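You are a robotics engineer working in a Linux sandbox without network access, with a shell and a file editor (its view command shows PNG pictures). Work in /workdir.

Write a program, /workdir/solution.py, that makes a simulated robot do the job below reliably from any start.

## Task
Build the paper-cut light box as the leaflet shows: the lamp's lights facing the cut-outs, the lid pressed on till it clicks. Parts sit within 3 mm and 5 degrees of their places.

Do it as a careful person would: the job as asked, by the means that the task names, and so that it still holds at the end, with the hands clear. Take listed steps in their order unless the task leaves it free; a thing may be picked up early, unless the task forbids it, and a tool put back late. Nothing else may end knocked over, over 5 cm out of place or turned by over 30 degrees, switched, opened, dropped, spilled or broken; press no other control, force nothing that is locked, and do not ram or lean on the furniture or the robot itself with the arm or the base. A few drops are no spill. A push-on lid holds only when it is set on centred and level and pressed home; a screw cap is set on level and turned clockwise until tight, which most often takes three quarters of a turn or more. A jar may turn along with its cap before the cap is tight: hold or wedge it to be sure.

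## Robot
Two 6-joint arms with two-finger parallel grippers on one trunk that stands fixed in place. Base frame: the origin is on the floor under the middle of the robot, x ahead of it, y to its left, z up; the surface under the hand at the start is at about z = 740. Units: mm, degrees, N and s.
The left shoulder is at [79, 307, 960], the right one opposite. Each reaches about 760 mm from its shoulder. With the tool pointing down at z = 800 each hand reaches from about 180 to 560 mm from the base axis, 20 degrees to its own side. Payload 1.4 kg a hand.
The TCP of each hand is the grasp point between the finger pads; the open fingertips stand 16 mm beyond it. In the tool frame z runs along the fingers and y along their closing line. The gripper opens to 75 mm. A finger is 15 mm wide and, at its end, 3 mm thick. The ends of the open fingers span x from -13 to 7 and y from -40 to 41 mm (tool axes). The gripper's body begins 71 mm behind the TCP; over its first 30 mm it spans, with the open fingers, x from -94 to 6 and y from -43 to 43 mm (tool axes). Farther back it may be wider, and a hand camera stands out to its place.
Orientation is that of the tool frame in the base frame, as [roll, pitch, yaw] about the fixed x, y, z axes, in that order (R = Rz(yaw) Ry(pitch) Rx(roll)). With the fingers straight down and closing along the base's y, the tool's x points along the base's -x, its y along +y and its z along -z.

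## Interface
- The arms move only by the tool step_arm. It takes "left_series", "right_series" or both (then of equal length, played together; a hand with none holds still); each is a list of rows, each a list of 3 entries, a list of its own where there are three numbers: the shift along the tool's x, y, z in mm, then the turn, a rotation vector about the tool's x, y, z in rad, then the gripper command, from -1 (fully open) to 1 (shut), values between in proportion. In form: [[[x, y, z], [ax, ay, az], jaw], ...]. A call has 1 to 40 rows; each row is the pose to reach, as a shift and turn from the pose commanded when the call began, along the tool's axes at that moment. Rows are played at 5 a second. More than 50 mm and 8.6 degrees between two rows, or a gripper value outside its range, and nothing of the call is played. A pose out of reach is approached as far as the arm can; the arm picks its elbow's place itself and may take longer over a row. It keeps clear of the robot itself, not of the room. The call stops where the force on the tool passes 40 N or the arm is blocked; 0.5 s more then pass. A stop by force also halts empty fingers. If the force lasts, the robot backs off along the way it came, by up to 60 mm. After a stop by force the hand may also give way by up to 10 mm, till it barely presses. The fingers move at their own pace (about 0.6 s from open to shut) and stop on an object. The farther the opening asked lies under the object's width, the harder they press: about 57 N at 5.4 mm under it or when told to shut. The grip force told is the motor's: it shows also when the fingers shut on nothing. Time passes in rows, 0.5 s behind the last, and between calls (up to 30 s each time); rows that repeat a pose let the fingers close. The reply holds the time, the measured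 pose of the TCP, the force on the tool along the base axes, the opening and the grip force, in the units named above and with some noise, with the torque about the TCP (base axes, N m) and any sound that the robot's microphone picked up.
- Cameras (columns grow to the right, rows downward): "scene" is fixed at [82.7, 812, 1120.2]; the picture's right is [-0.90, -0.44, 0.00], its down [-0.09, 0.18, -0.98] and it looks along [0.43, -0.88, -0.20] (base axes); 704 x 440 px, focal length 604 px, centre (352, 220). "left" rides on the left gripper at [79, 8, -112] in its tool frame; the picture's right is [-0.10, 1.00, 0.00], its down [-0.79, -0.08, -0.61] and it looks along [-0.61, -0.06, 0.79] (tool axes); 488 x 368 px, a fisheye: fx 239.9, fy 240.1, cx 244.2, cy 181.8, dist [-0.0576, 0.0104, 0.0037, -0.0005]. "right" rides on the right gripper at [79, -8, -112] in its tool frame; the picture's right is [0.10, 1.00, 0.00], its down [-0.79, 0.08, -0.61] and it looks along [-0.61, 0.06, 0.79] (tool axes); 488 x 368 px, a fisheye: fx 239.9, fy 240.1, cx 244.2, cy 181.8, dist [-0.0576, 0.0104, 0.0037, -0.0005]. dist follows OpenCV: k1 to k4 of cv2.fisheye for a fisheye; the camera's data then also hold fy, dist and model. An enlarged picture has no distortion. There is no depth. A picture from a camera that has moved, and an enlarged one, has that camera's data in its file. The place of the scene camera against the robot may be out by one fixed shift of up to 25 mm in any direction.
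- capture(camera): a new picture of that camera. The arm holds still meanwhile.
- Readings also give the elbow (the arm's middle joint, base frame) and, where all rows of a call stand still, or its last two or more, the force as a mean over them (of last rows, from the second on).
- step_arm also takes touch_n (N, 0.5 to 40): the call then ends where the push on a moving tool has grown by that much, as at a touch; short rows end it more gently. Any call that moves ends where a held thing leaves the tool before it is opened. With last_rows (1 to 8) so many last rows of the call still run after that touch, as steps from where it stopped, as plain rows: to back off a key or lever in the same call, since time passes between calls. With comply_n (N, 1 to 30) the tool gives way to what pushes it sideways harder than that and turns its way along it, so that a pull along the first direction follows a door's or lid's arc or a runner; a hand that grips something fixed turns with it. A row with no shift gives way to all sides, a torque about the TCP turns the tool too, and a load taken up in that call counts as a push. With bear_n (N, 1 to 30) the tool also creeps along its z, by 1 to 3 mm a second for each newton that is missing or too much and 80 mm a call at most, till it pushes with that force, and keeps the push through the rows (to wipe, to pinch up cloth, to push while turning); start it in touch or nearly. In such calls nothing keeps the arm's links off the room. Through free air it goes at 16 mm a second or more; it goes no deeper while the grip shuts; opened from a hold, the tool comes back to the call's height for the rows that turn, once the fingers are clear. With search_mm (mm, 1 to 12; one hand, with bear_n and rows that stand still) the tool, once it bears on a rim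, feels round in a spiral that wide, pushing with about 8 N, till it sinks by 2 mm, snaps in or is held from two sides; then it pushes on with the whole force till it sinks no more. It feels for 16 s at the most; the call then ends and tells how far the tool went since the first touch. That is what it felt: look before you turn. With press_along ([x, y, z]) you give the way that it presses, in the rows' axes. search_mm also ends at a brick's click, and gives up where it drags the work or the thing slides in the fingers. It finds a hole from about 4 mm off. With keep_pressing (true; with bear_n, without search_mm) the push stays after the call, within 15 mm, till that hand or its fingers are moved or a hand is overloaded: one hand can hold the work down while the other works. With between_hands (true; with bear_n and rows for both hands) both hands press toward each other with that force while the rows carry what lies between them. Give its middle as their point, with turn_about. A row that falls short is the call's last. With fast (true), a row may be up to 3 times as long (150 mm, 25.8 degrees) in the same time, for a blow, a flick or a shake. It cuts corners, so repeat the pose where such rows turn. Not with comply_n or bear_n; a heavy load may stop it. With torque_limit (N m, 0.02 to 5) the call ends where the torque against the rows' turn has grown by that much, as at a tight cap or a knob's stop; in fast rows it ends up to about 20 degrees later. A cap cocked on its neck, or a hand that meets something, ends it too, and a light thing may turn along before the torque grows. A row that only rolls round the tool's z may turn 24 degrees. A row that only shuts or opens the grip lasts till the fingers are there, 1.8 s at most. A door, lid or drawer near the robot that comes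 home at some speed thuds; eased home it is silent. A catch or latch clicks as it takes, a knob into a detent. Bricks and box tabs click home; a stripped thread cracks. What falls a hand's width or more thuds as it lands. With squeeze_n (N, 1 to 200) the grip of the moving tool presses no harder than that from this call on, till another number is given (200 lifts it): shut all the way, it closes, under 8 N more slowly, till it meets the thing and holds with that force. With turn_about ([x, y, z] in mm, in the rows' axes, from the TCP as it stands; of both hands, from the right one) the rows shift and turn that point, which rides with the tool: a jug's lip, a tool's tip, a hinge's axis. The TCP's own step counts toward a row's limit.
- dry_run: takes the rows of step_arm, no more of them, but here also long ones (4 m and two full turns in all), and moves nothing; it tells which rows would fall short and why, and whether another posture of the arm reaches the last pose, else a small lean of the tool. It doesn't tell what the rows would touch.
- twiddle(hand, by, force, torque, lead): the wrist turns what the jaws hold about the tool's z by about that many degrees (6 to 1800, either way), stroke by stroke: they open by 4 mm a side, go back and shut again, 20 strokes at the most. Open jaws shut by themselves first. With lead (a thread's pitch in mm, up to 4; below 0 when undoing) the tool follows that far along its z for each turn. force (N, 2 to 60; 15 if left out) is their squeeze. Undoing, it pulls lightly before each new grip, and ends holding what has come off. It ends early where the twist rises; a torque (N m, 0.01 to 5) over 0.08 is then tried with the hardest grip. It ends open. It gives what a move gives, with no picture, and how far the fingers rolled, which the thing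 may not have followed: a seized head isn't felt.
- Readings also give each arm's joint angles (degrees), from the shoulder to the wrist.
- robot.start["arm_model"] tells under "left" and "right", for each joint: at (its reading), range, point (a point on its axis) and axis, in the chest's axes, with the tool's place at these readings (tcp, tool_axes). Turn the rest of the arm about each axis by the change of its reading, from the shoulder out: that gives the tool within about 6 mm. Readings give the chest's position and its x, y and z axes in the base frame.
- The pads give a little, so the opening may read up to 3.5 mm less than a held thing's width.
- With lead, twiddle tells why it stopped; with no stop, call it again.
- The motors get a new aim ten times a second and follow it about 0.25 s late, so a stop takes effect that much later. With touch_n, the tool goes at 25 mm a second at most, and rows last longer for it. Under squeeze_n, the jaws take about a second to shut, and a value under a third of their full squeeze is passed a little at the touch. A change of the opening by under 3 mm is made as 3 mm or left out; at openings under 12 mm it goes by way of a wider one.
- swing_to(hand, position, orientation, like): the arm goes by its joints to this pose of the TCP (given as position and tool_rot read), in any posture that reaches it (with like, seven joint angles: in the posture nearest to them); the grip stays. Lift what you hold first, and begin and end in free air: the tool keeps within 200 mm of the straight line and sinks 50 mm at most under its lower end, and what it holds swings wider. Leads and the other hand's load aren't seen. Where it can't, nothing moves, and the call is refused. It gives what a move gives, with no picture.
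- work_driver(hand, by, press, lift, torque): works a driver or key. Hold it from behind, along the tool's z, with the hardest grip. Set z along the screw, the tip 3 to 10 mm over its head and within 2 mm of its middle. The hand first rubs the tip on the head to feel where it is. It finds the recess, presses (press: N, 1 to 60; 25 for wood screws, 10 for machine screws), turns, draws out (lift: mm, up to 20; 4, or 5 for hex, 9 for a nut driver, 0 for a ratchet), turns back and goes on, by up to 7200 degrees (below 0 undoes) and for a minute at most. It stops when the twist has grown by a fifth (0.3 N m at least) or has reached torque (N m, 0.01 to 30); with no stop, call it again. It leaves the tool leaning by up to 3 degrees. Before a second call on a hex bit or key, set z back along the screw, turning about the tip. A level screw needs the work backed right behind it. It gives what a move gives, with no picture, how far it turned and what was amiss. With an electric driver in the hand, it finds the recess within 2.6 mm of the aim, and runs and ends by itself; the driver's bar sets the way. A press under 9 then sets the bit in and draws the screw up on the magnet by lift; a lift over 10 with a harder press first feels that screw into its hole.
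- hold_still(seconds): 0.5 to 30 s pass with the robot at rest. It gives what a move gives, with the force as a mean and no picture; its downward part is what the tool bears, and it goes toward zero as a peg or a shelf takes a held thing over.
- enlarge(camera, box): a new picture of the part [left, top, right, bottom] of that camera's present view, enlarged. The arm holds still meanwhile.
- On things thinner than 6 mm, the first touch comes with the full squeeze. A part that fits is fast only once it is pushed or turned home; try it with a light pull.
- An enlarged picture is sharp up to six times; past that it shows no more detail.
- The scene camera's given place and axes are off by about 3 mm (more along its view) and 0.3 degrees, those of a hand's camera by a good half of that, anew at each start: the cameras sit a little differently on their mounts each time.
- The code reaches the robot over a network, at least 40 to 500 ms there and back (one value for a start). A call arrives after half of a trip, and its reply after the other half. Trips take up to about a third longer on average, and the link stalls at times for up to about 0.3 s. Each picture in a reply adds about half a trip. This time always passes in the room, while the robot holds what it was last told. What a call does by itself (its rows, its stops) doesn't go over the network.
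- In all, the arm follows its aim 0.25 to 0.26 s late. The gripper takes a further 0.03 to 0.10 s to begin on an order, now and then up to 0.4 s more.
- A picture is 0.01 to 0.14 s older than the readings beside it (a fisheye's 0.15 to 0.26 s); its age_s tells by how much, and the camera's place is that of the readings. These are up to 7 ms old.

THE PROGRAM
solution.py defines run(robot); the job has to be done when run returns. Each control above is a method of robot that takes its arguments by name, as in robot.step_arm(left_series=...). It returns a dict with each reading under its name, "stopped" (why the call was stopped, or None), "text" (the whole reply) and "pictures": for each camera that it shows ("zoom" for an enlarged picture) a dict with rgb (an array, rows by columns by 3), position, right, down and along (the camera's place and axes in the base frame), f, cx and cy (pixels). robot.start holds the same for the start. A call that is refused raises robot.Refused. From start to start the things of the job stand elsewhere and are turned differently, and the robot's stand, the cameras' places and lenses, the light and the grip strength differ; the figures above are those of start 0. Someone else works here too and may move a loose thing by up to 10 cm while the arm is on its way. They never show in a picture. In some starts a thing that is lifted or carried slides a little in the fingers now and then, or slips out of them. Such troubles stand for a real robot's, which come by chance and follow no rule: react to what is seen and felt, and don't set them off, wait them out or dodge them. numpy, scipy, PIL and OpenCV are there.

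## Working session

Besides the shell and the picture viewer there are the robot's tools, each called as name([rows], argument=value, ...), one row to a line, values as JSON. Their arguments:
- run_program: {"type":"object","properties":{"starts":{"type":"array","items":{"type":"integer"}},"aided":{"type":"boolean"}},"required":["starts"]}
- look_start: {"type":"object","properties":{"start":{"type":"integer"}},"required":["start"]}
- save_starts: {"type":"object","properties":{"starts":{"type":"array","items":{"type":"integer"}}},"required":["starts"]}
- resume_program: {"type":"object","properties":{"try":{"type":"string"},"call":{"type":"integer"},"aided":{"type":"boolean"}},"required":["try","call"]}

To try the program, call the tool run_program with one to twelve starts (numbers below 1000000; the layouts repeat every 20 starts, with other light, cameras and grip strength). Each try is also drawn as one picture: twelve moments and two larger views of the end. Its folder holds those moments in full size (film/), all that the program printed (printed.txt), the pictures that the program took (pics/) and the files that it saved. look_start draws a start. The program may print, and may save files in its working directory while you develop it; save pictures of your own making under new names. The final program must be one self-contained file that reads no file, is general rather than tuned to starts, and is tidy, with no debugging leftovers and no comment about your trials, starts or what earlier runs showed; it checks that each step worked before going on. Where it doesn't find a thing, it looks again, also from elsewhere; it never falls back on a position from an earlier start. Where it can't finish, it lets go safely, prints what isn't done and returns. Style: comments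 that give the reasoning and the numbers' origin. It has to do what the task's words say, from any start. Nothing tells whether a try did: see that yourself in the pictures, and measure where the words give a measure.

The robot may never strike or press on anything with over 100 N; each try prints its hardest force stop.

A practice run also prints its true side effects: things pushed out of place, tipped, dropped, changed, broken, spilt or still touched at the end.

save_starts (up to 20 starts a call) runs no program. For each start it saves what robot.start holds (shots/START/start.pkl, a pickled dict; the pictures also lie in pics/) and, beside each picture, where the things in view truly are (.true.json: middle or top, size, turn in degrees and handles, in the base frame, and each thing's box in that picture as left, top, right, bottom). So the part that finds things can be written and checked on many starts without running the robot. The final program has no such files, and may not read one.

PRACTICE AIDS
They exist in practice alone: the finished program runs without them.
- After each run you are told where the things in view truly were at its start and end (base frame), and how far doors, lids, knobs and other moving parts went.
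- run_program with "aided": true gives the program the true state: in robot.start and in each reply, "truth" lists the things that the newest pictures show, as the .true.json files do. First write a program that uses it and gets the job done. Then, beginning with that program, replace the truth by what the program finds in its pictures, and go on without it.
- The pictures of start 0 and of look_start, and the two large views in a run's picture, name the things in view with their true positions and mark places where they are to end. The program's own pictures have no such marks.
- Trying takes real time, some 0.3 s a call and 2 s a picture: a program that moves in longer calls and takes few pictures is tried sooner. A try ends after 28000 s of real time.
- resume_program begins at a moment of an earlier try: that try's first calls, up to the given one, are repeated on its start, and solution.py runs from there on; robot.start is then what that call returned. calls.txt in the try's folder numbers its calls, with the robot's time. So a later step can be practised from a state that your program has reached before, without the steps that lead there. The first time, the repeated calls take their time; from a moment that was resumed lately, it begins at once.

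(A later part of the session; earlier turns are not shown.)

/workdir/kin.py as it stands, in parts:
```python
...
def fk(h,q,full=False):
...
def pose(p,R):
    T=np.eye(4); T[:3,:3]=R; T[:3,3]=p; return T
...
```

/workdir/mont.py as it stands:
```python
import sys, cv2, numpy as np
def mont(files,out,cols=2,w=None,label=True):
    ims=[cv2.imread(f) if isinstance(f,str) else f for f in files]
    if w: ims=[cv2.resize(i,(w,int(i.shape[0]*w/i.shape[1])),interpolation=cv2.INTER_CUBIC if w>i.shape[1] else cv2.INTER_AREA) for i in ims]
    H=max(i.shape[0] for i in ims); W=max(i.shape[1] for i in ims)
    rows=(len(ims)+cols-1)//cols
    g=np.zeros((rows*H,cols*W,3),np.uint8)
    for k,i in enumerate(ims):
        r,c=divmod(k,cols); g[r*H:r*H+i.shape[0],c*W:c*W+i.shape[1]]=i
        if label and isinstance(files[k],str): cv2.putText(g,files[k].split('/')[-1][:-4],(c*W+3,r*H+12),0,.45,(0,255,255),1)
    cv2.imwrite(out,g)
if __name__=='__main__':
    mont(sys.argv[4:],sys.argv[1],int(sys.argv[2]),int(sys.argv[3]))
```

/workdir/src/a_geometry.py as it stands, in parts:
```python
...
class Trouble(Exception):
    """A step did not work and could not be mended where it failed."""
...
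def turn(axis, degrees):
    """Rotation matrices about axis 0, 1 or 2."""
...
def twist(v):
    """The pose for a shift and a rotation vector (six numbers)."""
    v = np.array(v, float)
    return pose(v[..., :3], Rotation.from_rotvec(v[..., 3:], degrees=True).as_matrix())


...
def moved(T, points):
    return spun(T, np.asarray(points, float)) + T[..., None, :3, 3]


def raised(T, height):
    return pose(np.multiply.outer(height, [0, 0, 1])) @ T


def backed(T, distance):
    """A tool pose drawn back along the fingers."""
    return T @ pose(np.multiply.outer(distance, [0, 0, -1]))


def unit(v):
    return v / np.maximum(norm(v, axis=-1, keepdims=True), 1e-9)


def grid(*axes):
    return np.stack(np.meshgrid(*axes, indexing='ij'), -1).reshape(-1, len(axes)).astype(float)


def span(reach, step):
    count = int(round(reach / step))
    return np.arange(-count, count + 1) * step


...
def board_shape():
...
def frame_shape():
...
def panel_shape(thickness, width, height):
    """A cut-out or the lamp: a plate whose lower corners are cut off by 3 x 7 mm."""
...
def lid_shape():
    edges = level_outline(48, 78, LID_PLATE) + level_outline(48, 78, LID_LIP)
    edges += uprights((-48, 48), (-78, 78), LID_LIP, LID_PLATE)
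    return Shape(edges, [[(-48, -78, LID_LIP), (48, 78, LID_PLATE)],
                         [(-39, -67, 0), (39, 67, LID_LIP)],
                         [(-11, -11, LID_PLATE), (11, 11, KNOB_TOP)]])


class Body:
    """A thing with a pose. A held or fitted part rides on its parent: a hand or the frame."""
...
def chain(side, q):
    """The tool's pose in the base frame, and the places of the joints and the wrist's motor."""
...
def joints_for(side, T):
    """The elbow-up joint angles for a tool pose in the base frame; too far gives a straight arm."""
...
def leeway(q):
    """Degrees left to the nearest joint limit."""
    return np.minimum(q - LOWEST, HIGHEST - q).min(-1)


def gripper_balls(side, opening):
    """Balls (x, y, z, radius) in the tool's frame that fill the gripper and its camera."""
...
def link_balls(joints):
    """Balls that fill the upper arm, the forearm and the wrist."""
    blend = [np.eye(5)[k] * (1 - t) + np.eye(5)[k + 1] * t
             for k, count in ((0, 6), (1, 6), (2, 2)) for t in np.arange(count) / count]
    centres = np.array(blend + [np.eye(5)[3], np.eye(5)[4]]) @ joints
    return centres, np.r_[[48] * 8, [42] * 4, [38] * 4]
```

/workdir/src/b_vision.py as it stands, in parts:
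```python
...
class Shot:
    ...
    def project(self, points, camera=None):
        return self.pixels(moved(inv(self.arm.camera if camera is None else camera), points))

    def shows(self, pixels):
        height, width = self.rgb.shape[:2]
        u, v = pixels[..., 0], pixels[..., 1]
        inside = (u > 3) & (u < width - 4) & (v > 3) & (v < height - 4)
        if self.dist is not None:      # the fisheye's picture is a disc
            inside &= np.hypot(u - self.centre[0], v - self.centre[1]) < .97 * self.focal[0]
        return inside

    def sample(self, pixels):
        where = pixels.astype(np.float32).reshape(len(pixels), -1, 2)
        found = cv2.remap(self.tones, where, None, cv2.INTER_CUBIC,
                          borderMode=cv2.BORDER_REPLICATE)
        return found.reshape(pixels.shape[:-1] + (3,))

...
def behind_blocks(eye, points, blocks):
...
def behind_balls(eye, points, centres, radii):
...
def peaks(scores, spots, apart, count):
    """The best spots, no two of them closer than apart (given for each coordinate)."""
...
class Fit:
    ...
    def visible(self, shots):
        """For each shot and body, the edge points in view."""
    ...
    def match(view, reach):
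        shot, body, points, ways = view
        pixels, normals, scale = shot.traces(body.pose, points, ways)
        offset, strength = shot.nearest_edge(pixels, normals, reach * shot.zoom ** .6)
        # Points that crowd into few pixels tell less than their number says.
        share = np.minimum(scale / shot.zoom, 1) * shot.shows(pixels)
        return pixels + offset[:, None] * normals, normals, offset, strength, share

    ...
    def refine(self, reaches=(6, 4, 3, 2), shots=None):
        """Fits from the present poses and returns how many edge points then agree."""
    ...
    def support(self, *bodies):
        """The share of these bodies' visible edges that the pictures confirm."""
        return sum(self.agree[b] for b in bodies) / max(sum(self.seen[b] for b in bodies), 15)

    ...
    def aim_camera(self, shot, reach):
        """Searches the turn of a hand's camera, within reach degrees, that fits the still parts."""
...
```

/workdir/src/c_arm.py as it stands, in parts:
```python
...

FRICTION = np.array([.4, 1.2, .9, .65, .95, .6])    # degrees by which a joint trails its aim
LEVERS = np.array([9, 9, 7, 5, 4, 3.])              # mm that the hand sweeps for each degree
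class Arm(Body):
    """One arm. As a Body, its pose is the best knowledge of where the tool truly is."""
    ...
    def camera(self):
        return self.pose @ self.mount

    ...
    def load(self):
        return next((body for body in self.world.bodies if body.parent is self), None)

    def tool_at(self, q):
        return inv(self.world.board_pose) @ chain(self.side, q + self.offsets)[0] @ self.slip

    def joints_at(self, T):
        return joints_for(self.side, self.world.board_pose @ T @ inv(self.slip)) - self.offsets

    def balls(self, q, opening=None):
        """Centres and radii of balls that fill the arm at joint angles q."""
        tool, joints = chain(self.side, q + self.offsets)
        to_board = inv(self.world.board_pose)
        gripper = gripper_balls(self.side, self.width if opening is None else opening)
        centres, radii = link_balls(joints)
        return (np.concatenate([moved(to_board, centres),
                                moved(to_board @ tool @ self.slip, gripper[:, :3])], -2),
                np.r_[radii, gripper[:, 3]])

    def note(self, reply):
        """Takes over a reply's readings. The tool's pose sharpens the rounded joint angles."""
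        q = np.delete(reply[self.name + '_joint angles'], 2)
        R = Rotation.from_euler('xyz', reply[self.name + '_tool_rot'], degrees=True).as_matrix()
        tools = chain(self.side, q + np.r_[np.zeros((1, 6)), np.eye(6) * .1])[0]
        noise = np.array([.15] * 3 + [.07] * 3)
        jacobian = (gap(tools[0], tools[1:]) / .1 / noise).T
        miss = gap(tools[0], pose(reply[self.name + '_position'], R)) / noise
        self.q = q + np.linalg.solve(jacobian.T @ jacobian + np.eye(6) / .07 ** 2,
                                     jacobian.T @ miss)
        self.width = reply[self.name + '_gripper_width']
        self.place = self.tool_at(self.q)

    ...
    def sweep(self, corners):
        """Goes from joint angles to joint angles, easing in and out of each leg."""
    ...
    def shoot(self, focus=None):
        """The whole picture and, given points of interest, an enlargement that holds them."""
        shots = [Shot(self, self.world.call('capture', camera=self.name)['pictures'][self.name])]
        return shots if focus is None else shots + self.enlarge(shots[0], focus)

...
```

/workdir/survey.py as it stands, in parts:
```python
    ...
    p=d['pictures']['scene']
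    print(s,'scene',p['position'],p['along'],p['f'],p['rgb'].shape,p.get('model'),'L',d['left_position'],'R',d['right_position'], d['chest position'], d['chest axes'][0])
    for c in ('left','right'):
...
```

```bash
cd /workdir && cat > src/d_world.py <<'EOF'


# ------------------------------------------------------------------- the scene and ways through it

MAT_HEIGHT = 748                       # the table's top plus the board's 8 mm; refined by the looks
SPARE = 25                             # mm kept free around a travelling arm
HAND_SLACK = [8, 8, 8, 2, 2, 2]
STANDING = [4, 4, .01, .01, .01, 2]    # the slack of a thing that may have slid on the mat


def block_distance(points, T, hull):
    """Signed distance of points from a block."""
    beyond = abs(moved(inv(T), points) - hull.mean(0)) - np.ptp(hull, axis=0) / 2
    return norm(np.maximum(beyond, 0), axis=-1) + np.minimum(beyond.max(-1), 0)


def ball_distance(a, a_radii, b, b_radii):
    """The least distance between two sets of balls."""
    squares = ((a * a).sum(-1)[..., None] + (b * b).sum(-1)[..., None, :]
               - 2 * a @ np.swapaxes(b, -1, -2))
    return (np.sqrt(np.maximum(squares, 0)) - a_radii[:, None] - b_radii).min((-1, -2))


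class World:
    """The robot, the bodies that it has found, and what keeps the arms off them."""

    def __init__(self, robot):
        self.robot, self.bodies = robot, []
        self.random = np.random.default_rng(0)
        self.board_pose = pose([450, 0, MAT_HEIGHT])   # only a frame to work in till it is found
        self.arms = [Arm(self, 'left', 1), Arm(self, 'right', -1)]

    def other(self, arm):
        return self.arms[arm is self.arms[0]]

    def call(self, control, **arguments):
        reply = getattr(self.robot, control)(**arguments)
        if 'left_position' in reply:
            for arm in self.arms:
                arm.note(reply)
        return reply

    def hidden(self, eye, points, arms=None):
        covered = np.zeros(len(points), bool)
        for body in self.bodies:
            back = inv(body.pose)
            covered |= behind_blocks(moved(back, [eye])[0], moved(back, points), body.shape.blocks)
        for arm in self.arms if arms is None else arms:
            covered |= behind_balls(eye, points, *arm.balls(arm.q, tool=arm.pose))
        return covered

    def calibrate(self, arms):
        """Explains all looks so far by one pose of the board and constant joint offsets."""
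        for arm in arms:
            arm.stations = [s for s in arm.stations if abs(s[0] - arm.q).max() > 8][-11:]
            arm.stations.append((arm.q, arm.pose))
        origin = pose([*self.board_pose[:2, 3], MAT_HEIGHT])

        def misses(values):
            # The board lies level; the readings are some degrees off; posture adds 0.5 degrees.
            parts = [values / np.r_[200, 200, 4, .3, .3, 20, [1.5] * 12]]
            for arm, offsets in zip(self.arms, values[6:].reshape(2, 6)):
                if arm.stations:
                    q, seen = map(np.array, zip(*arm.stations))
                    miss = gap(chain(arm.side, q + offsets)[0], origin @ twist(values[:6]) @ seen)
                    parts.append((miss / [2.5, 2.5, 2.5, .5, .5, .5]).ravel())
            return np.concatenate(parts)

        guess = np.r_[gap(origin, self.board_pose), self.arms[0].offsets, self.arms[1].offsets]
        values = least_squares(misses, guess, loss='soft_l1', f_scale=2, max_nfev=15).x
        self.board_pose = origin @ twist(values[:6])
        for arm, offsets in zip(self.arms, values[6:].reshape(2, 6)):
            arm.offsets, arm.slip = offsets, np.eye(4)
            if arm.stations:
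                arm.slip = inv(arm.tool_at(arm.q)) @ arm.place
            arm.place = arm.tool_at(arm.q)

    def obstacles(self, ignore):
        to_board = inv(self.board_pose)
        blocks = [(np.eye(4), [(-2000, -2000, -100), (2000, 2000, 0)]),
                  # the leaflet leans back from just behind the board; a wall stands to the right
                  (pose([MAT[0], 0, -8], turn(1, 28)), [(0, -330, 0), (200, 330, 305)]),
                  (np.eye(4), [(-2000, -900, 0), (2000, -650, 2000)]),
                  # the robot's own plate and mast
                  (to_board, [(-76, -425, 815), (163, 425, 872)]),
                  (to_board, [(-60, -50, 872), (60, 50, 2000)])]
        blocks += [(pose([x, y, 0]), [(-12, -51, 0), (12, 51, HOLDER_HEIGHT)]) for x, y in HOLDERS]
        blocks += [(pose([*LAMP_HOLDER, 0]), [(-19, -69, 0), (19, 69, HOLDER_HEIGHT)])]
        blocks += [(body.pose, body.shape.hull) for body in self.bodies[1:]
                   if body not in ignore and not isinstance(body.parent, Arm)]
        return [(T, np.array(hull, float)) for T, hull in blocks]

    def clearance(self, arm, q, opening=None, ignore=(), alone=False):
        """mm of free space round an arm and its load, for rows of joint angles.

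        Bodies in ignore don't count, nor does the other arm if alone is set.
        """
        centres, radii = arm.balls(q, opening, loaded=arm.load not in ignore)
        free = np.full(len(q), np.inf)
        for T, hull in self.obstacles(ignore):
            free = np.minimum(free, (block_distance(centres, T, hull) - radii).min(-1))
        upper, hand = slice(0, 8), slice(16, None)
        free = np.minimum(free, ball_distance(centres[:, upper], radii[upper],
                                              centres[:, hand], radii[hand]))
        if not alone:
            other = self.other(arm)
            free = np.minimum(free, ball_distance(
                centres, radii, *other.balls(other.q, loaded=other.load not in ignore)))
        return free

    def route(self, arm, goal):
        """Joint angles to pass on the way to a goal, from a roadmap that is checked as needed."""
        ends = np.array([arm.q, goal])
        room = self.clearance(arm, ends)

        def passable(q):
            # Next to the two ends, where it may be tight, the room needed grows with the way.
            away = abs(q[:, None] - ends) @ LEVERS
            needed = np.minimum(SPARE, (room - 1.5 + .06 * away).min(1))
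            return (self.clearance(arm, q) >= needed) & (leeway(q) > min(0, *leeway(ends)) - 1)

        def link_is_free(a, b):
            count = 3 + int(abs(b - a) @ LEVERS / 20)
            return passable(a + np.outer(np.linspace(0, 1, count), b - a)).all()

        if link_is_free(*ends):
            return [goal]
        tools = arm.tool_at(ends)
        escapes = np.concatenate([arm.joints_at(backed(raised(tools, up), back))
                                  for up, back in grid((0, 15, 40, 80), (0, 25, 60))[1:]])
        for count in (60, 250):
            between = arm.q + np.outer(self.random.uniform(-.1, 1.1, count), goal - arm.q)
            spread = self.random.normal(size=(count, 6)) * self.random.uniform(3, 25, (count, 1))
            nodes = np.r_[escapes, between + spread]
            nodes = np.r_[ends, nodes[passable(nodes)]]
            lengths = norm((nodes[:, None] - nodes) * LEVERS, axis=-1) + 20
            checked = set()
            for _ in range(600):
                distance, previous = dijkstra(lengths, indices=1, return_predecessors=True)
                if np.isinf(distance[0]):
                    break
                path = [0]
                while path[-1] != 1:
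                    path.append(previous[path[-1]])
                for a, b in set(zip(path, path[1:])) - checked:
                    checked.add((a, b))
                    if not link_is_free(nodes[a], nodes[b]):
                        lengths[a, b] = lengths[b, a] = np.inf
                        break
                else:
                    return list(nodes[path[1:]])
        return None

    def travel(self, arm, goal):
        """Takes an arm through free air to joint angles; the other one makes way if it must."""
        other = self.other(arm)
        crowded = self.clearance(arm, goal[None])[0] < min(
            SPARE, self.clearance(arm, goal[None], alone=True)[0])
        if crowded and other.load is None:
            self.park(other)
        for _ in range(3):
            corners = self.route(arm, goal)
            if corners is None and other.load is None:
                self.park(other)
            elif corners is not None and not arm.sweep(corners)['stopped']:
                return
        raise Trouble(f'the {arm.name} arm finds no free way')

    def go(self, arm, T):
        """Travels to a tool pose. What the last look taught holds only near where it was made."""
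        if abs(arm.joints_at(T) - arm.q).max() > 15:
            arm.slip = np.eye(4)
        self.travel(arm, np.clip(arm.joints_at(T), LOWEST, HIGHEST))

    def park(self, arm):
        """Draws an arm back to its own side, high over the board's end."""
        goal = np.array([-10., -15, 85, 60, 90, 0])
        if abs(goal - arm.q).max() > 3:
            corners = self.route(arm, goal)
            if corners is None or arm.sweep(corners)['stopped']:
                raise Trouble(f'the {arm.name} arm cannot draw back')
            arm.slip = np.eye(4)

    def viewpoint(self, arm, targets, merit, distances=(190, 330)):
        """Joint angles from which an arm's camera sees most of the target points.

        merit rates directions from the targets to the camera; about 1 is worth a quarter of them.
        """
        count, draw = 6000, self.random
        outward = unit(draw.normal(size=(count, 3)) * [1, 1, .5] + [0, 0, .8])
        distance = draw.uniform(*distances, count)
        # The fingers point roughly at the targets: beside them lies the picture's free half.
        ahead = unit(-outward + .2 * draw.normal(size=(count, 3)))
        across = unit(np.cross(ahead, draw.normal(size=(count, 3))))
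        R = np.stack([np.cross(across, ahead), across, ahead], -1)
        eyes = targets.mean(0) + outward * distance[:, None]
        tools = pose(eyes - R @ arm.mount[:3, 3], R)
        q = arm.joints_at(tools)
        cost = distance / 200 + abs(q - arm.q) @ LEVERS / 1500 - merit(outward)
        order = [k for k in np.argsort(cost) if leeway(q[k]) > 6][:300]
        order = np.array(order, int)[self.clearance(arm, q[order]) > SPARE + 15][:50]
        gripper = gripper_balls(arm.side, arm.width)
        for k in order:
            seen = ~self.hidden(eyes[k], targets, [self.other(arm)])
            local = moved(inv(tools[k]), targets)
            seen &= ~behind_balls(arm.mount[:3, 3], local, gripper[:, :3], gripper[:, 3] + 5)
            rays = unit(moved(inv(arm.mount), local))
            seen &= (rays[:, 2] > .7) & (abs(rays[:, 1]) < .62)     # well inside the picture
            cost[k] -= 4 * seen.mean()
        if not len(order):
            raise Trouble(f'the {arm.name} camera finds no place to look from')
        return q[order[cost[order].argmin()]]

    def watch(self, arm, targets, merit=lambda outward: outward[:, 2], **options):
        arm.slip = np.eye(4)
        self.travel(arm, self.viewpoint(arm, targets, merit, **options))
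EOF
python3 - <<'EOF'
import re
s=open('/workdir/src/c_arm.py').read()
old=s[s.index("    def balls(self"):s.index("    def note(self")]
new='''    def balls(self, q, opening=None, tool=None, loaded=False):
        """Centres and radii of balls that fill the arm at joint angles q: 16 for the links, then
        the gripper's, then points on its load."""
        centres, radii = link_balls(chain(self.side, q + self.offsets)[1])
        hand = gripper_balls(self.side, self.width if opening is None else opening)
        if loaded and self.load:
            shape = self.load.shape
            rim = moved(self.load.place, np.r_[shape.corners, shape.points[::7]])
            hand = np.r_[hand, np.c_[rim, np.zeros(len(rim))]]
        tool = self.tool_at(q) if tool is None else tool
        return (np.concatenate([moved(inv(self.world.board_pose), centres),
                                moved(tool, hand[:, :3])], -2), np.r_[radii, hand[:, 3]])

'''
open('/workdir/src/c_arm.py','w').write(s.replace(old,new))
EOF
cat > src/e_job.py <<'EOF'


class Job(World):
    def survey(self):
        shots = []
        for arm in self.arms:
            R = turn(2, -15 * arm.side) @ turn(1, -25) @ np.diag([-1., 1, -1])
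            self.go(arm, inv(self.board_pose) @ pose([350, 190 * arm.side, 1060], R))
        for arm in self.arms:
            shots += arm.shoot()
        return shots
EOF
cat > build.sh <<'EOF'
#!/bin/sh
cat /workdir/src/[a-z]_*.py > /workdir/lightbox.py
EOF
chmod +x build.sh; ./build.sh
cat > solution.py <<'EOF'
import sys,time,pickle; sys.path.insert(0,'/workdir')
from lightbox import *
np.set_printoptions(precision=2,suppress=True,linewidth=200)
class Rec:
    def __init__(s,r): s.r=r; s.start=r.start; s.log=[('start',{},r.start)]; s.Refused=r.Refused
    def __getattr__(s,n):
        def f(**k):
            o=getattr(s.r,n)(**k); s.log.append((n,k,o)); return o
        return f
def run(robot):
    r=Rec(robot); j=Job(r); t=time.time()
    j.survey()
    for a in j.arms: print(a.q,a.aim-a.q,a.way,a.trail.T)
    pickle.dump(r.log,open('log.pkl','wb')); print(time.time()-t)
EOF
python3 -c "
from lightbox import *
import kin
q=np.array([10,20,80,50,70,30.]); print(abs(chain(1,q)[0]-kin.fk('left',q)).max(),abs(chain(-1,q)[0]-kin.fk('right',q)).max(),joints_for(-1,chain(-1,q)[0]))
R = turn(2, -15) @ turn(1, -25) @ np.diag([-1., 1, -1]); print(joints_for(1,pose([350,190,1060],R)),chain(1,[-10., -15, 85, 60, 90, 0])[0].round(2))
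"
```

```text
1.1102230246251565e-16 1.1102230246251565e-16 [10. 20. 80. 50. 70. 30.]
[21.4  -2.76 89.75 68.14 92.7   5.8 ] [[  -0.63   -0.17    0.75  372.35]
 [  -0.11    0.98    0.13  355.08]
 [  -0.77    0.     -0.64 1167.01]
 [   0.      0.      0.      1.  ]]
```

run_program(starts=[0,3,10,14,15,8])

```text
start 0: the program ran to its end; ended at 8 s after 4 calls; force stops 0; side effects: none; picture: runs/008_start0/film.png
truly, at the start (base frame, mm): snowman cut-out middle [490.0, -300.0, 798.0], turned -90.0 degrees; fir tree cut-out middle [380.0, 150.0, 798.0], turned -90.0 degrees; village cut-out middle [380.0, -300.0, 798.0], turned -90.0 degrees; mountain cut-out middle [570.0, 150.0, 798.0], turned -90.0 degrees; night sky cut-out middle [475.0, 150.0, 798.0], turned -90.0 degrees; battery lamp panel middle [585.0, -300.0, 797.0], turned -90.0 degrees; light box lid middle [384.0, -117.0, 767.0], turned 53.0 degrees; light box board middle [470.0, -75.0, 753.0], turned -90.0 degrees; light box frame middle [530.0, -75.0, 806.0], turned -90.0 degrees
truly, at the end (base frame, mm): snowman cut-out middle [490.0, -300.0, 798.0], turned -90.0 degrees; fir tree cut-out middle [380.0, 150.0, 798.0], turned -90.0 degrees; village cut-out middle [380.0, -300.0, 798.0], turned -90.0 degrees; mountain cut-out middle [570.0, 150.0, 798.0], turned -90.0 degrees; night sky cut-out middle [475.0, 150.0, 798.0], turned -90.0 degrees; battery lamp panel middle [585.0, -300.0, 797.0], turned -90.0 degrees; light box lid middle [384.0, -117.0, 767.0], turned 53.0 degrees; light box frame middle [530.0, -75.0, 806.0], turned -90.0 degrees; light box board middle [470.0, -75.0, 753.0], turned -90.0 degrees
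[21.49 -2.6  89.43 68.68 92.92  5.76] [ 0.31 -1.36 -0.57 -1.19  0.73  0.65] [ 1. -1. -1. -1.  1.  1.] [[-0.06 -0.14  0.19 -0.46 -0.17  0.04]
 [ 0.39  1.23  0.86  0.76  0.91  0.61]]
[21.43 -2.88 89.88 68.53 93.09  5.68] [ 0.37 -1.08 -1.03 -1.03  0.56 -0.48] [ 1. -1. -1. -1.  1. -1.] [[-0.02  0.1  -0.1  -0.3  -0.31  0.09]
 [ 0.39  1.17  0.93  0.73  0.87  0.57]]
6.7081005573272705

start 3: the program ran to its end; ended at 13 s after 4 calls; force stops 0; side effects: none; picture: runs/008_start3/film.png
truly, at the start (base frame, mm): snowman cut-out middle [540.0, -150.0, 798.0], turned -90.0 degrees; fir tree cut-out middle [430.0, 300.0, 798.0], turned -90.0 degrees; village cut-out middle [430.0, -150.0, 798.0], turned -90.0 degrees; mountain cut-out middle [620.0, 300.0, 798.0], turned -90.0 degrees; night sky cut-out middle [525.0, 300.0, 798.0], turned -90.0 degrees; battery lamp panel middle [635.0, -150.0, 797.0], turned -90.0 degrees; light box lid middle [450.0, 84.0, 767.0], turned 75.0 degrees
truly, at the end (base frame, mm): snowman cut-out middle [540.0, -150.0, 798.0], turned -90.0 degrees; fir tree cut-out middle [430.0, 300.0, 798.0], turned -90.0 degrees; village cut-out middle [430.0, -150.0, 798.0], turned -90.0 degrees; mountain cut-out middle [620.0, 300.0, 798.0], turned -90.0 degrees; night sky cut-out middle [525.0, 300.0, 798.0], turned -90.0 degrees; battery lamp panel middle [635.0, -150.0, 797.0], turned -90.0 degrees; light box lid middle [450.0, 84.0, 767.0], turned 75.0 degrees; light box frame middle [580.0, 75.0, 806.0], turned -90.0 degrees; light box board middle [520.0, 75.0, 753.0], turned -90.0 degrees
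[21.67 -3.01 89.69 68.41 93.23  6.12] [ 0.12 -0.95 -0.83 -0.92  0.41  0.28] [ 1. -1. -1. -1.  1.  1.] [[-0.18  0.16 -0.04 -0.21 -0.41 -0.24]
 [ 0.36  1.16  0.91  0.7   0.85  0.54]]
[21.47 -3.13 89.7  68.56 93.1   5.79] [ 0.33 -0.83 -0.84 -1.07  0.54  0.62] [ 1. -1. -1. -1.  1.  1.] [[-0.06  0.3   0.04 -0.34 -0.33  0.01]
 [ 0.39  1.13  0.89  0.73  0.87  0.6 ]]
12.254987239837646

start 10: the program ran to its end; ended at 10 s after 4 calls; force stops 0; side effects: none; picture: runs/008_start10/film.png
truly, at the start (base frame, mm): snowman cut-out middle [340.0, -250.0, 798.0], turned -90.0 degrees; fir tree cut-out middle [230.0, 200.0, 798.0], turned -90.0 degrees; village cut-out middle [230.0, -250.0, 798.0], turned -90.0 degrees; mountain cut-out middle [420.0, 200.0, 798.0], turned -90.0 degrees; night sky cut-out middle [325.0, 200.0, 798.0], turned -90.0 degrees; battery lamp panel middle [435.0, -250.0, 797.0], turned -90.0 degrees; light box lid middle [240.0, -25.0, 767.0], turned -90.0 degrees; light box frame middle [380.0, -25.0, 806.0], turned -90.0 degrees; light box board middle [320.0, -25.0, 753.0], turned -90.0 degrees; light box leaflet middle [630.0, -91.0, 873.0], turned -86.0 degrees
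truly, at the end (base frame, mm): snowman cut-out middle [340.0, -250.0, 798.0], turned -90.0 degrees; fir tree cut-out middle [230.0, 200.0, 798.0], turned -90.0 degrees; village cut-out middle [230.0, -250.0, 798.0], turned -90.0 degrees; mountain cut-out middle [420.0, 200.0, 798.0], turned -90.0 degrees; night sky cut-out middle [325.0, 200.0, 798.0], turned -90.0 degrees; battery lamp panel middle [435.0, -250.0, 797.0], turned -90.0 degrees; light box lid middle [240.0, -25.0, 767.0], turned -90.0 degrees; light box frame middle [380.0, -25.0, 806.0], turned -90.0 degrees; light box board middle [320.0, -25.0, 753.0], turned -90.0 degrees; light box leaflet middle [630.0, -91.0, 873.0], turned -86.0 degrees
[21.43 -2.9  89.92 68.19 93.08  5.96] [-0.43 -1.05  0.73 -0.7   0.57 -0.76] [-1. -1.  1. -1.  1. -1.] [[-0.07  0.1  -0.07 -0.11 -0.32 -0.15]
 [ 0.42  1.18  0.88  0.67  0.88  0.63]]
[21.37 -3.16 90.2  68.25 93.19  5.89] [ 0.43 -0.8   0.44 -0.76  0.46 -0.69] [ 1. -1.  1. -1.  1. -1.] [[ 0.03  0.31 -0.36 -0.08 -0.38 -0.07]
 [ 0.41  1.11  0.8   0.67  0.84  0.62]]
6.795043468475342

start 14: the program ran to its end; ended at 13 s after 4 calls; force stops 0; side effects: none; picture: runs/008_start14/film.png
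truly, at the start (base frame, mm): snowman cut-out middle [440.0, -100.0, 798.0], turned -90.0 degrees; fir tree cut-out middle [330.0, 350.0, 798.0], turned -90.0 degrees; village cut-out middle [330.0, -100.0, 798.0], turned -90.0 degrees; mountain cut-out middle [520.0, 350.0, 798.0], turned -90.0 degrees; night sky cut-out middle [425.0, 350.0, 798.0], turned -90.0 degrees; battery lamp panel middle [535.0, -100.0, 797.0], turned -90.0 degrees; light box lid middle [299.0, 163.0, 767.0], turned -83.0 degrees
truly, at the end (base frame, mm): snowman cut-out middle [440.0, -100.0, 798.0], turned -90.0 degrees; fir tree cut-out middle [330.0, 350.0, 798.0], turned -90.0 degrees; village cut-out middle [330.0, -100.0, 798.0], turned -90.0 degrees; mountain cut-out middle [520.0, 350.0, 798.0], turned -90.0 degrees; night sky cut-out middle [425.0, 350.0, 798.0], turned -90.0 degrees; battery lamp panel middle [535.0, -100.0, 797.0], turned -90.0 degrees; light box lid middle [299.0, 163.0, 767.0], turned -83.0 degrees; light box frame middle [480.0, 125.0, 806.0], turned -90.0 degrees; light box board middle [420.0, 125.0, 753.0], turned -90.0 degrees
[21.62 -2.98 89.61 68.48 93.29  5.95] [ 0.18 -0.98 -0.76 -0.99  0.36  0.45] [ 1. -1. -1. -1.  1.  1.] [[-0.14  0.11  0.06 -0.28 -0.47 -0.07]
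 [ 0.37  1.17  0.89  0.72  0.84  0.58]]
[21.54 -2.87 89.78 68.41 93.01  5.82] [ 0.25 -1.08 -0.93 -0.91  0.64  0.58] [ 1. -1. -1. -1.  1.  1.] [[-0.12  0.09 -0.02 -0.21 -0.25 -0.02]
 [ 0.37  1.18  0.91  0.7   0.89  0.6 ]]
8.838174104690552

start 15: the program ran to its end; ended at 14 s after 4 calls; force stops 0; side effects: none; picture: runs/008_start15/film.png
truly, at the start (base frame, mm): snowman cut-out middle [540.0, -300.0, 798.0], turned -90.0 degrees; fir tree cut-out middle [430.0, 150.0, 798.0], turned -90.0 degrees; village cut-out middle [430.0, -300.0, 798.0], turned -90.0 degrees; mountain cut-out middle [620.0, 150.0, 798.0], turned -90.0 degrees; night sky cut-out middle [525.0, 150.0, 798.0], turned -90.0 degrees; battery lamp panel middle [635.0, -300.0, 797.0], turned -90.0 degrees; light box lid middle [410.0, -50.0, 767.0], turned -103.0 degrees
truly, at the end (base frame, mm): snowman cut-out middle [540.0, -300.0, 798.0], turned -90.0 degrees; fir tree cut-out middle [430.0, 150.0, 798.0], turned -90.0 degrees; village cut-out middle [430.0, -300.0, 798.0], turned -90.0 degrees; mountain cut-out middle [620.0, 150.0, 798.0], turned -90.0 degrees; night sky cut-out middle [525.0, 150.0, 798.0], turned -90.0 degrees; battery lamp panel middle [635.0, -300.0, 797.0], turned -90.0 degrees; light box lid middle [410.0, -50.0, 767.0], turned -103.0 degrees; light box frame middle [580.0, -75.0, 806.0], turned -90.0 degrees; light box board middle [520.0, -75.0, 753.0], turned -90.0 degrees
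[21.64 -2.96 89.63 68.51 93.2   6.11] [ 0.16 -1.   -0.77 -1.01  0.45  0.29] [ 1. -1. -1. -1.  1.  1.] [[-0.15  0.14 -0.04 -0.31 -0.4  -0.19]
 [ 0.37  1.17  0.91  0.72  0.86  0.56]]
[21.41 -3.25 90.28 68.14 93.17  5.9 ] [ 0.39 -0.7  -1.43 -0.65  0.47  0.5 ] [ 1. -1. -1. -1.  1.  1.] [[-0.01  0.4  -0.43  0.   -0.39 -0.08]
 [ 0.4   1.11  1.    0.65  0.86  0.58]]
9.51164960861206

start 8: the program ran to its end; ended at 14 s after 4 calls; force stops 0; side effects: none; picture: runs/008_start8/film.png
truly, at the start (base frame, mm): snowman cut-out middle [440.0, -200.0, 798.0], turned -90.0 degrees; fir tree cut-out middle [330.0, 250.0, 798.0], turned -90.0 degrees; village cut-out middle [330.0, -200.0, 798.0], turned -90.0 degrees; mountain cut-out middle [520.0, 250.0, 798.0], turned -90.0 degrees; night sky cut-out middle [425.0, 250.0, 798.0], turned -90.0 degrees; battery lamp panel middle [535.0, -200.0, 797.0], turned -90.0 degrees; light box lid middle [316.0, 4.0, 767.0], turned 171.0 degrees; light box frame middle [480.0, 25.0, 806.0], turned -90.0 degrees; light box board middle [420.0, 25.0, 753.0], turned -90.0 degrees
truly, at the end (base frame, mm): snowman cut-out middle [440.0, -200.0, 798.0], turned -90.0 degrees; fir tree cut-out middle [330.0, 250.0, 798.0], turned -90.0 degrees; village cut-out middle [330.0, -200.0, 798.0], turned -90.0 degrees; mountain cut-out middle [520.0, 250.0, 798.0], turned -90.0 degrees; night sky cut-out middle [425.0, 250.0, 798.0], turned -90.0 degrees; battery lamp panel middle [535.0, -200.0, 797.0], turned -90.0 degrees; light box lid middle [316.0, 4.0, 767.0], turned 171.0 degrees; light box frame middle [480.0, 25.0, 806.0], turned -90.0 degrees; light box board middle [420.0, 25.0, 753.0], turned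 -90.0 degrees
[21.29 -3.   89.95 68.39 93.29  5.8 ] [-0.29 -0.96  0.7  -0.9   0.36 -0.6 ] [-1. -1.  1. -1.  1. -1.] [[ 0.06  0.14 -0.07 -0.22 -0.43 -0.01]
 [ 0.39  1.17  0.88  0.7   0.85  0.6 ]]
[21.48 -2.89 89.83 68.54 93.29  5.8 ] [ 0.32 -1.07 -0.98 -1.05  0.35  0.61] [ 1. -1. -1. -1.  1.  1.] [[-0.06  0.11 -0.06 -0.32 -0.48  0.  ]
 [ 0.39  1.17  0.91  0.72  0.84  0.6 ]]
10.48261570930481
```

```bash
cd /workdir && python3 -c "
import pickle
from mont import mont
ims=[]
for s in (0,3,10,14,15,8):
    L=pickle.load(open(f'runs/008_start{s}/log.pkl','rb'))
    for n,k,o in L:
        if n=='capture': ims.append(o['pictures'][k['camera']]['rgb'][...,::-1])
print(L[-1][2].keys())
mont(ims,'pics/m1.png',4)
"
```

```text
dict_keys(['stopped', 'text', 'taken', 'pictures'])
```

View /workdir/pics/m1.png

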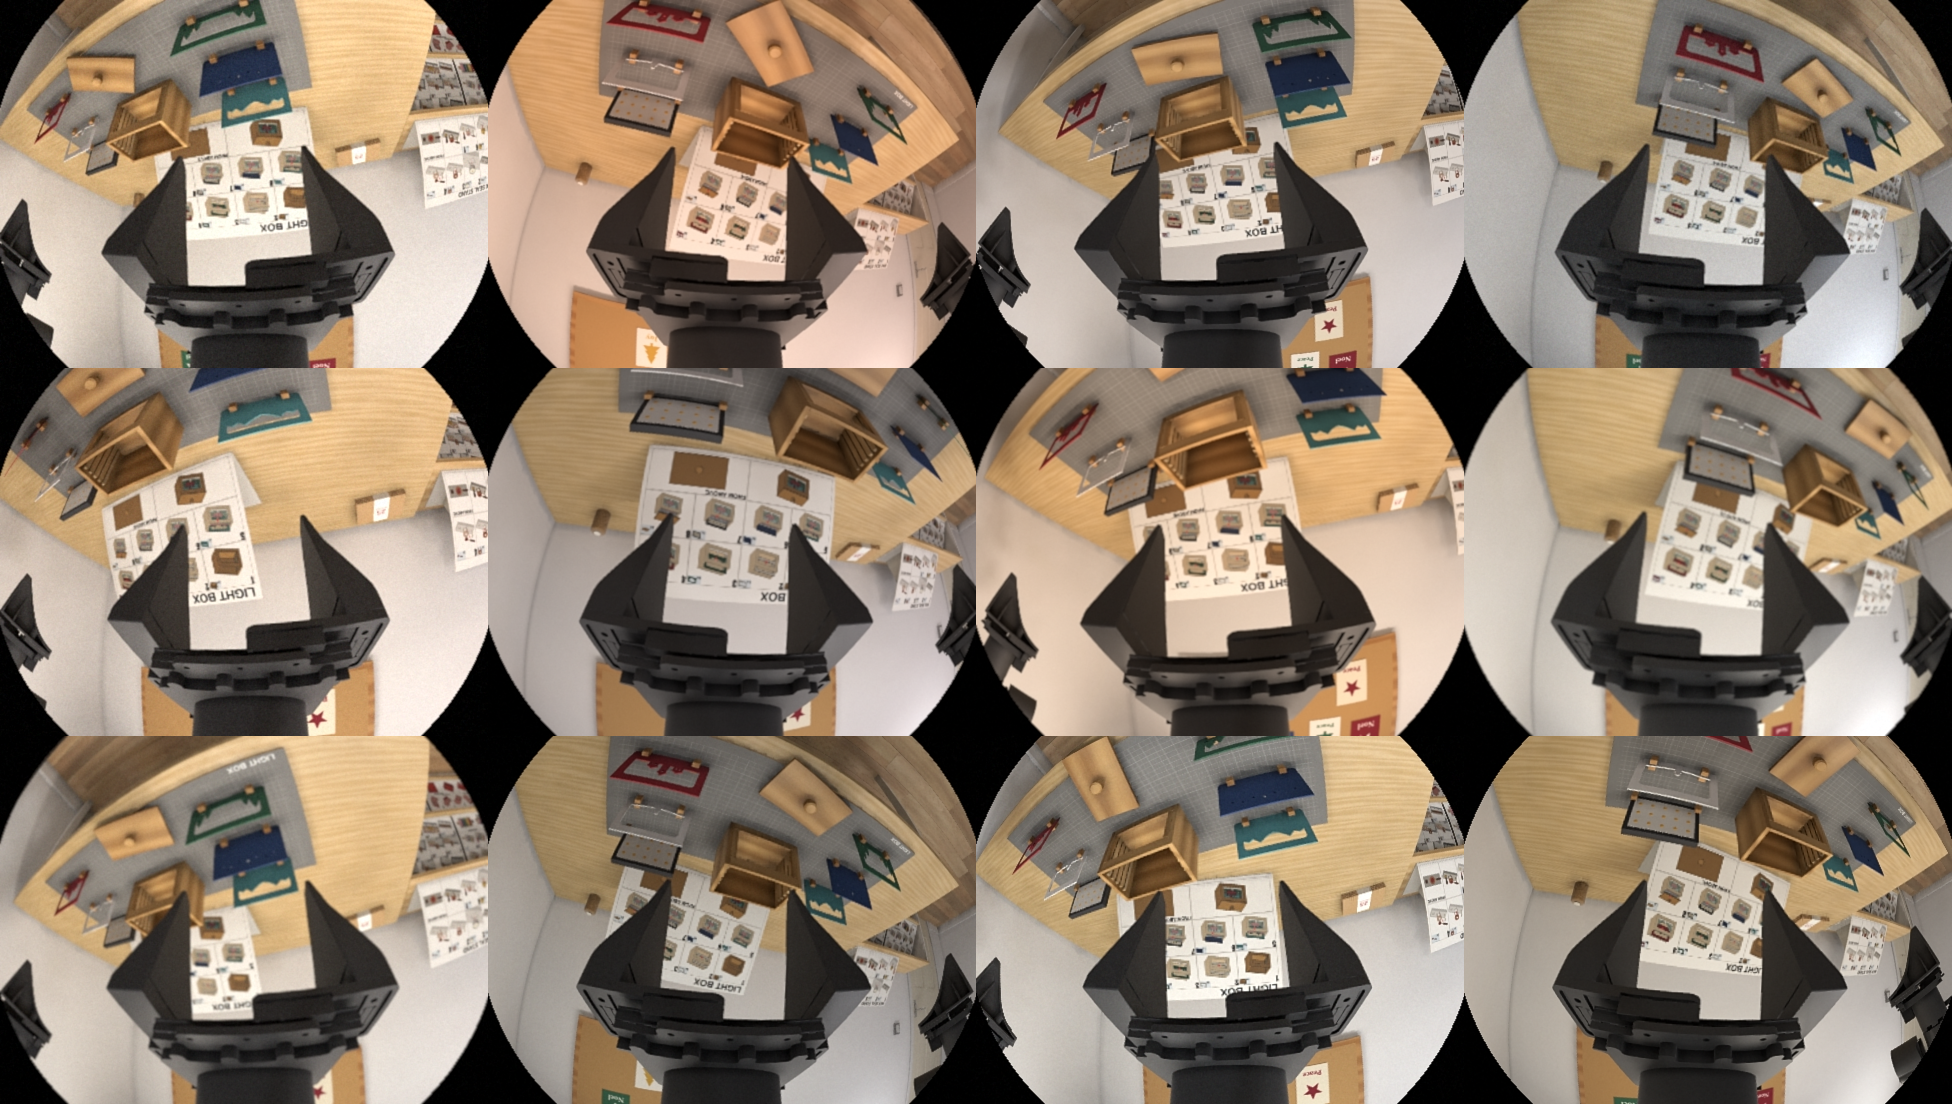

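```bash
cd /workdir && sed -i 's/FRICTION = np.array(\[.4, 1.2, .9, .65, .95, .6\]) /FRICTION = np.array([.35, 1.1, .9, .8, .7, .55]) /' src/c_arm.py && cat > src/e_job.py <<'EOF'


# ------------------------------------------------------------------------------------ the job

# The leaflet's order, from the window backward, with each cut-out's tones against the grey mat:
# lightness, red over blue and green over the other two, as Shot reckons them.
CUT_OUTS = {'snowman': (.4, 0, 0), 'fir tree': (-.7, -.4, .9), 'village': (-.7, 1.3, -.9),
            'mountain': (-.3, -1.1, .5), 'night sky': (-.7, -1.3, -.1)}
CARD, LAMP = (2, 139, 100), (15, 138, 98)
SURE = .4                              # share of a body's edges that pictures have to confirm


class Scene(World):
    """Finds the kit and keeps track of it."""

    def __init__(self, robot):
        super().__init__(robot)
        self.board = Body('board', board_shape(), pose())
        self.frame = Body('frame', frame_shape(), pose([*FRAME_MARK, 0]))
        self.cards = [Body('cut-out', panel_shape(*CARD), pose([x, y, 0])) for x, y in HOLDERS]
        self.lamp = Body('lamp', panel_shape(*LAMP), pose([*LAMP_HOLDER, 0]))
        self.lid = Body('lid', lid_shape(), pose())

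    def mat_guesses(self, shots):
        """Board poses in the base frame at which a grey oblong lies on the wooden top."""
        cell = 5
        xs, ys = np.arange(0, 1000, cell), np.arange(-800, 800, cell)
        plane = moved(inv(self.board_pose), grid(xs, ys, [MAT_HEIGHT])).reshape(len(xs), -1, 3)
        grey = np.zeros(plane.shape[:2], np.float32)
        for shot in shots:
            pixels = shot.project(plane)
            seen = shot.shows(pixels)
            seen[seen] = ~self.hidden(shot.arm.camera[:3, 3], plane[seen])
            light, warmth, _ = np.moveaxis(shot.sample(pixels), -1, 0)
            wood = np.percentile(np.c_[light[seen], warmth[seen]], 70, axis=0)
            # The mat is far less yellow than the wood, darker than the leaflet and lighter
            # than the robot.
            mat = (warmth < wood[1] - .45) & (light < wood[0] + .05) & (light > wood[0] - .8)
            grey += seen * np.where(mat, 1, -.5)
        spots, scores = [], []
        for yaw in span(20, 4):
            x, y, _ = abs(grid(span(420, cell), span(420, cell), [0]) @ turn(2, yaw)).T
            beyond = np.maximum(x - MAT[0], y - MAT[1])
            kernel = np.select([beyond < -60, beyond < 0, beyond < 40], [.3, 1, -1])
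            kernel = kernel.reshape(-1, len(span(420, cell))).astype(np.float32)
            scores.append(cv2.filter2D(grey, -1, kernel, borderType=cv2.BORDER_CONSTANT).ravel())
            spots.append(grid(xs, ys, [yaw]))
        return [pose([x, y, MAT_HEIGHT], turn(2, yaw))
                for x, y, yaw in peaks(np.concatenate(scores), np.vstack(spots), [35, 35, 9], 3)]

    def find_board(self):
        """Looks from both sides, and from other places if that shows no board."""
        kit = [self.board, self.frame, self.lamp, *self.cards]
        for x, y, pitch in ((330, 190, 15), (380, 230, 28), (290, 260, 5)):
            self.bodies, self.board_pose = [], pose([450, 0, MAT_HEIGHT])
            for arm in self.arms:
                R = turn(2, -15 * arm.side) @ turn(1, -pitch) @ np.diag([-1., 1, -1])
                self.go(arm, inv(self.board_pose) @ pose([x, y * arm.side, 1000 + 2 * pitch], R))
            shots = [arm.shoot()[0] for arm in self.arms]
            for self.board_pose in self.mat_guesses(shots):
                self.bodies, supports = kit, []
                for shot in shots:
                    shot.arm.place = shot.arm.tool_at(shot.arm.q)
                    fit = Fit(self, [shot], {shot.arm: [30, 30, 20, 4, 4, 4]})
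                    fit.aim_camera(shot, 7)
                    fit.refine((4, 3, 2))
                    supports.append(fit.support(*kit))
                if min(supports) > SURE:
                    self.calibrate(self.arms)
                    return shots
        raise Trouble('the board with the kit is not to be seen')
EOF
./build.sh; cat > dev.py <<'EOF'
import sys,time,pickle,os; sys.path.insert(0,'/workdir')
import lightbox as lb
from lightbox import *
from mont import mont
np.set_printoptions(precision=2,suppress=True,linewidth=200)
def overlay(fit,shot,s=1):
    im=cv2.resize(shot.rgb[...,::-1],None,fx=s,fy=s,interpolation=cv2.INTER_CUBIC)
    for v in fit.visible([shot]):
        f,n,off,st,sh=fit.match(v,2)
        for a,w,o in zip(shot.project(moved(v[1].pose,v[2])),st,off):
            cv2.circle(im,tuple(((a+.5)*s).astype(int)),1 if s>1 else 0,(0,255,0) if w>.3 and abs(o)<shot.zoom**.6 else (0,0,255),-1)
    return im
class Replay:
    class Refused(Exception): pass
    def __init__(s,path): s.log=pickle.load(open(path,'rb')); s.start=s.log[0][2]; s.i=0
    def __getattr__(s,n):
        def f(**k):
            s.i+=1
            if s.i>=len(s.log) or s.log[s.i][0]!=n: raise EOFError(f'replay ends at {s.i} {n}')
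            return s.log[s.i][2]
        return f
EOF
cat > t7.py <<'EOF'
from dev import *
ims=[]
for s in (0,3,10,14,15,8):
    j=Scene(Replay(f'runs/008_start{s}/log.pkl')); t=time.time()
    g=j.mat_guesses
    def mg(sh):
        o=g(sh); print('guess',[gap(np.eye(4),T)[[0,1,5]] for T in o]); return o
    j.mat_guesses=mg
    try: shots=j.find_board()
    except EOFError as e: print(s,e); continue
    f=Fit(j,shots,{a:HAND_SLACK for a in j.arms}); f.refine((2,))
    print(s,time.time()-t,gap(np.eye(4),j.board_pose),[a.offsets for a in j.arms],[round(f.support(b),2) for b in j.bodies])
    ims+=[overlay(f,sh) for sh in shots]
mont(ims,'pics/m1.png',4)
EOF
python3 t7.py
```

```text
guess [array([510., -70.,   4.]), array([470., -65.,  -8.]), array([455., -75.,   4.])]
0 3.4960227012634277 [475.36 -72.83 746.78   0.03  -0.03  -1.  ] [array([-0.53, -0.73, -0.88, -1.37,  0.73, -0.12]), array([ 0.09, -0.08,  0.2 ,  1.55, -0.76, -0.03])] [np.float64(0.74), np.float64(0.66), np.float64(0.71), np.float64(0.52), np.float64(0.76), np.float64(0.61), np.float64(0.75), np.float64(0.72)]
guess [array([505.,  75.,   0.]), array([505.,  35.,   0.]), array([505., 115.,   0.])]
3 3.359405040740967 [522.63  74.31 747.01   0.     0.     0.4 ] [array([ 0.18, -0.55, -0.63, -0.14, -0.17,  0.12]), array([ 0.09, -0.47, -0.58, -0.53,  0.21,  0.02])] [np.float64(0.8), np.float64(0.64), np.float64(0.81), np.float64(0.52), np.float64(0.82), np.float64(0.77), np.float64(0.76), np.float64(0.75)]
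guess [array([350., -30.,   0.]), array([390., -35.,   8.]), array([375.,  10.,   8.])]
10 2.9564337730407715 [327.21 -26.18 747.1   -0.04  -0.05   0.16] [array([-0.55, -0.48, -0.15,  0.3 , -0.74,  1.18]), array([-1.6 ,  0.05, -0.33, -0.25, -1.32,  2.68])] [np.float64(0.77), np.float64(0.75), np.float64(0.69), np.float64(0.65), 0.0, 0.0, np.float64(0.7), np.float64(0.65)]
guess [array([305.,  80.,  12.]), array([ 520., -780.,   12.]), array([400., 105.,   8.])]
14 6.194838285446167 [408.95 115.21 749.36  -0.06   0.05   4.19] [array([-0.88, -0.69, -1.35,  0.17, -3.54,  0.93]), array([ 0.97, -0.81,  0.43, -1.94,  0.06, -1.71])] [np.float64(0.24), np.float64(0.51), np.float64(0.56), np.float64(0.39), np.float64(0.29), np.float64(0.41), np.float64(0.59), np.float64(0.19)]
guess [array([530., -60.,   0.]), array([600., -75.,  -8.]), array([ 520., -100.,    8.])]
15 3.2209699153900146 [515.54 -72.55 743.38  -0.09  -0.17   1.16] [array([-0.16,  0.8 ,  0.13,  4.15,  0.29, -0.25]), array([ 1.16, -0.03,  0.45,  0.52,  1.58, -1.74])] [np.float64(0.69), np.float64(0.6), np.float64(0.68), np.float64(0.52), np.float64(0.79), np.float64(0.79), np.float64(0.75), np.float64(0.72)]
guess [array([470.,   0.,  -8.]), array([430.,  -5.,   4.]), array([475.,   0.,  12.])]
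8 5.24413537979126 [425.42  17.75 744.74  -0.17  -0.09   1.94] [array([ 0.08,  1.63, -0.28,  1.85,  0.07,  2.52]), array([ 2.67, -0.77, -0.94, -1.6 , -1.1 ,  1.44])] [np.float64(0.56), np.float64(0.66), np.float64(0.75), np.float64(0.49), np.float64(0.54), np.float64(0.64), np.float64(0.67), np.float64(0.64)]
```

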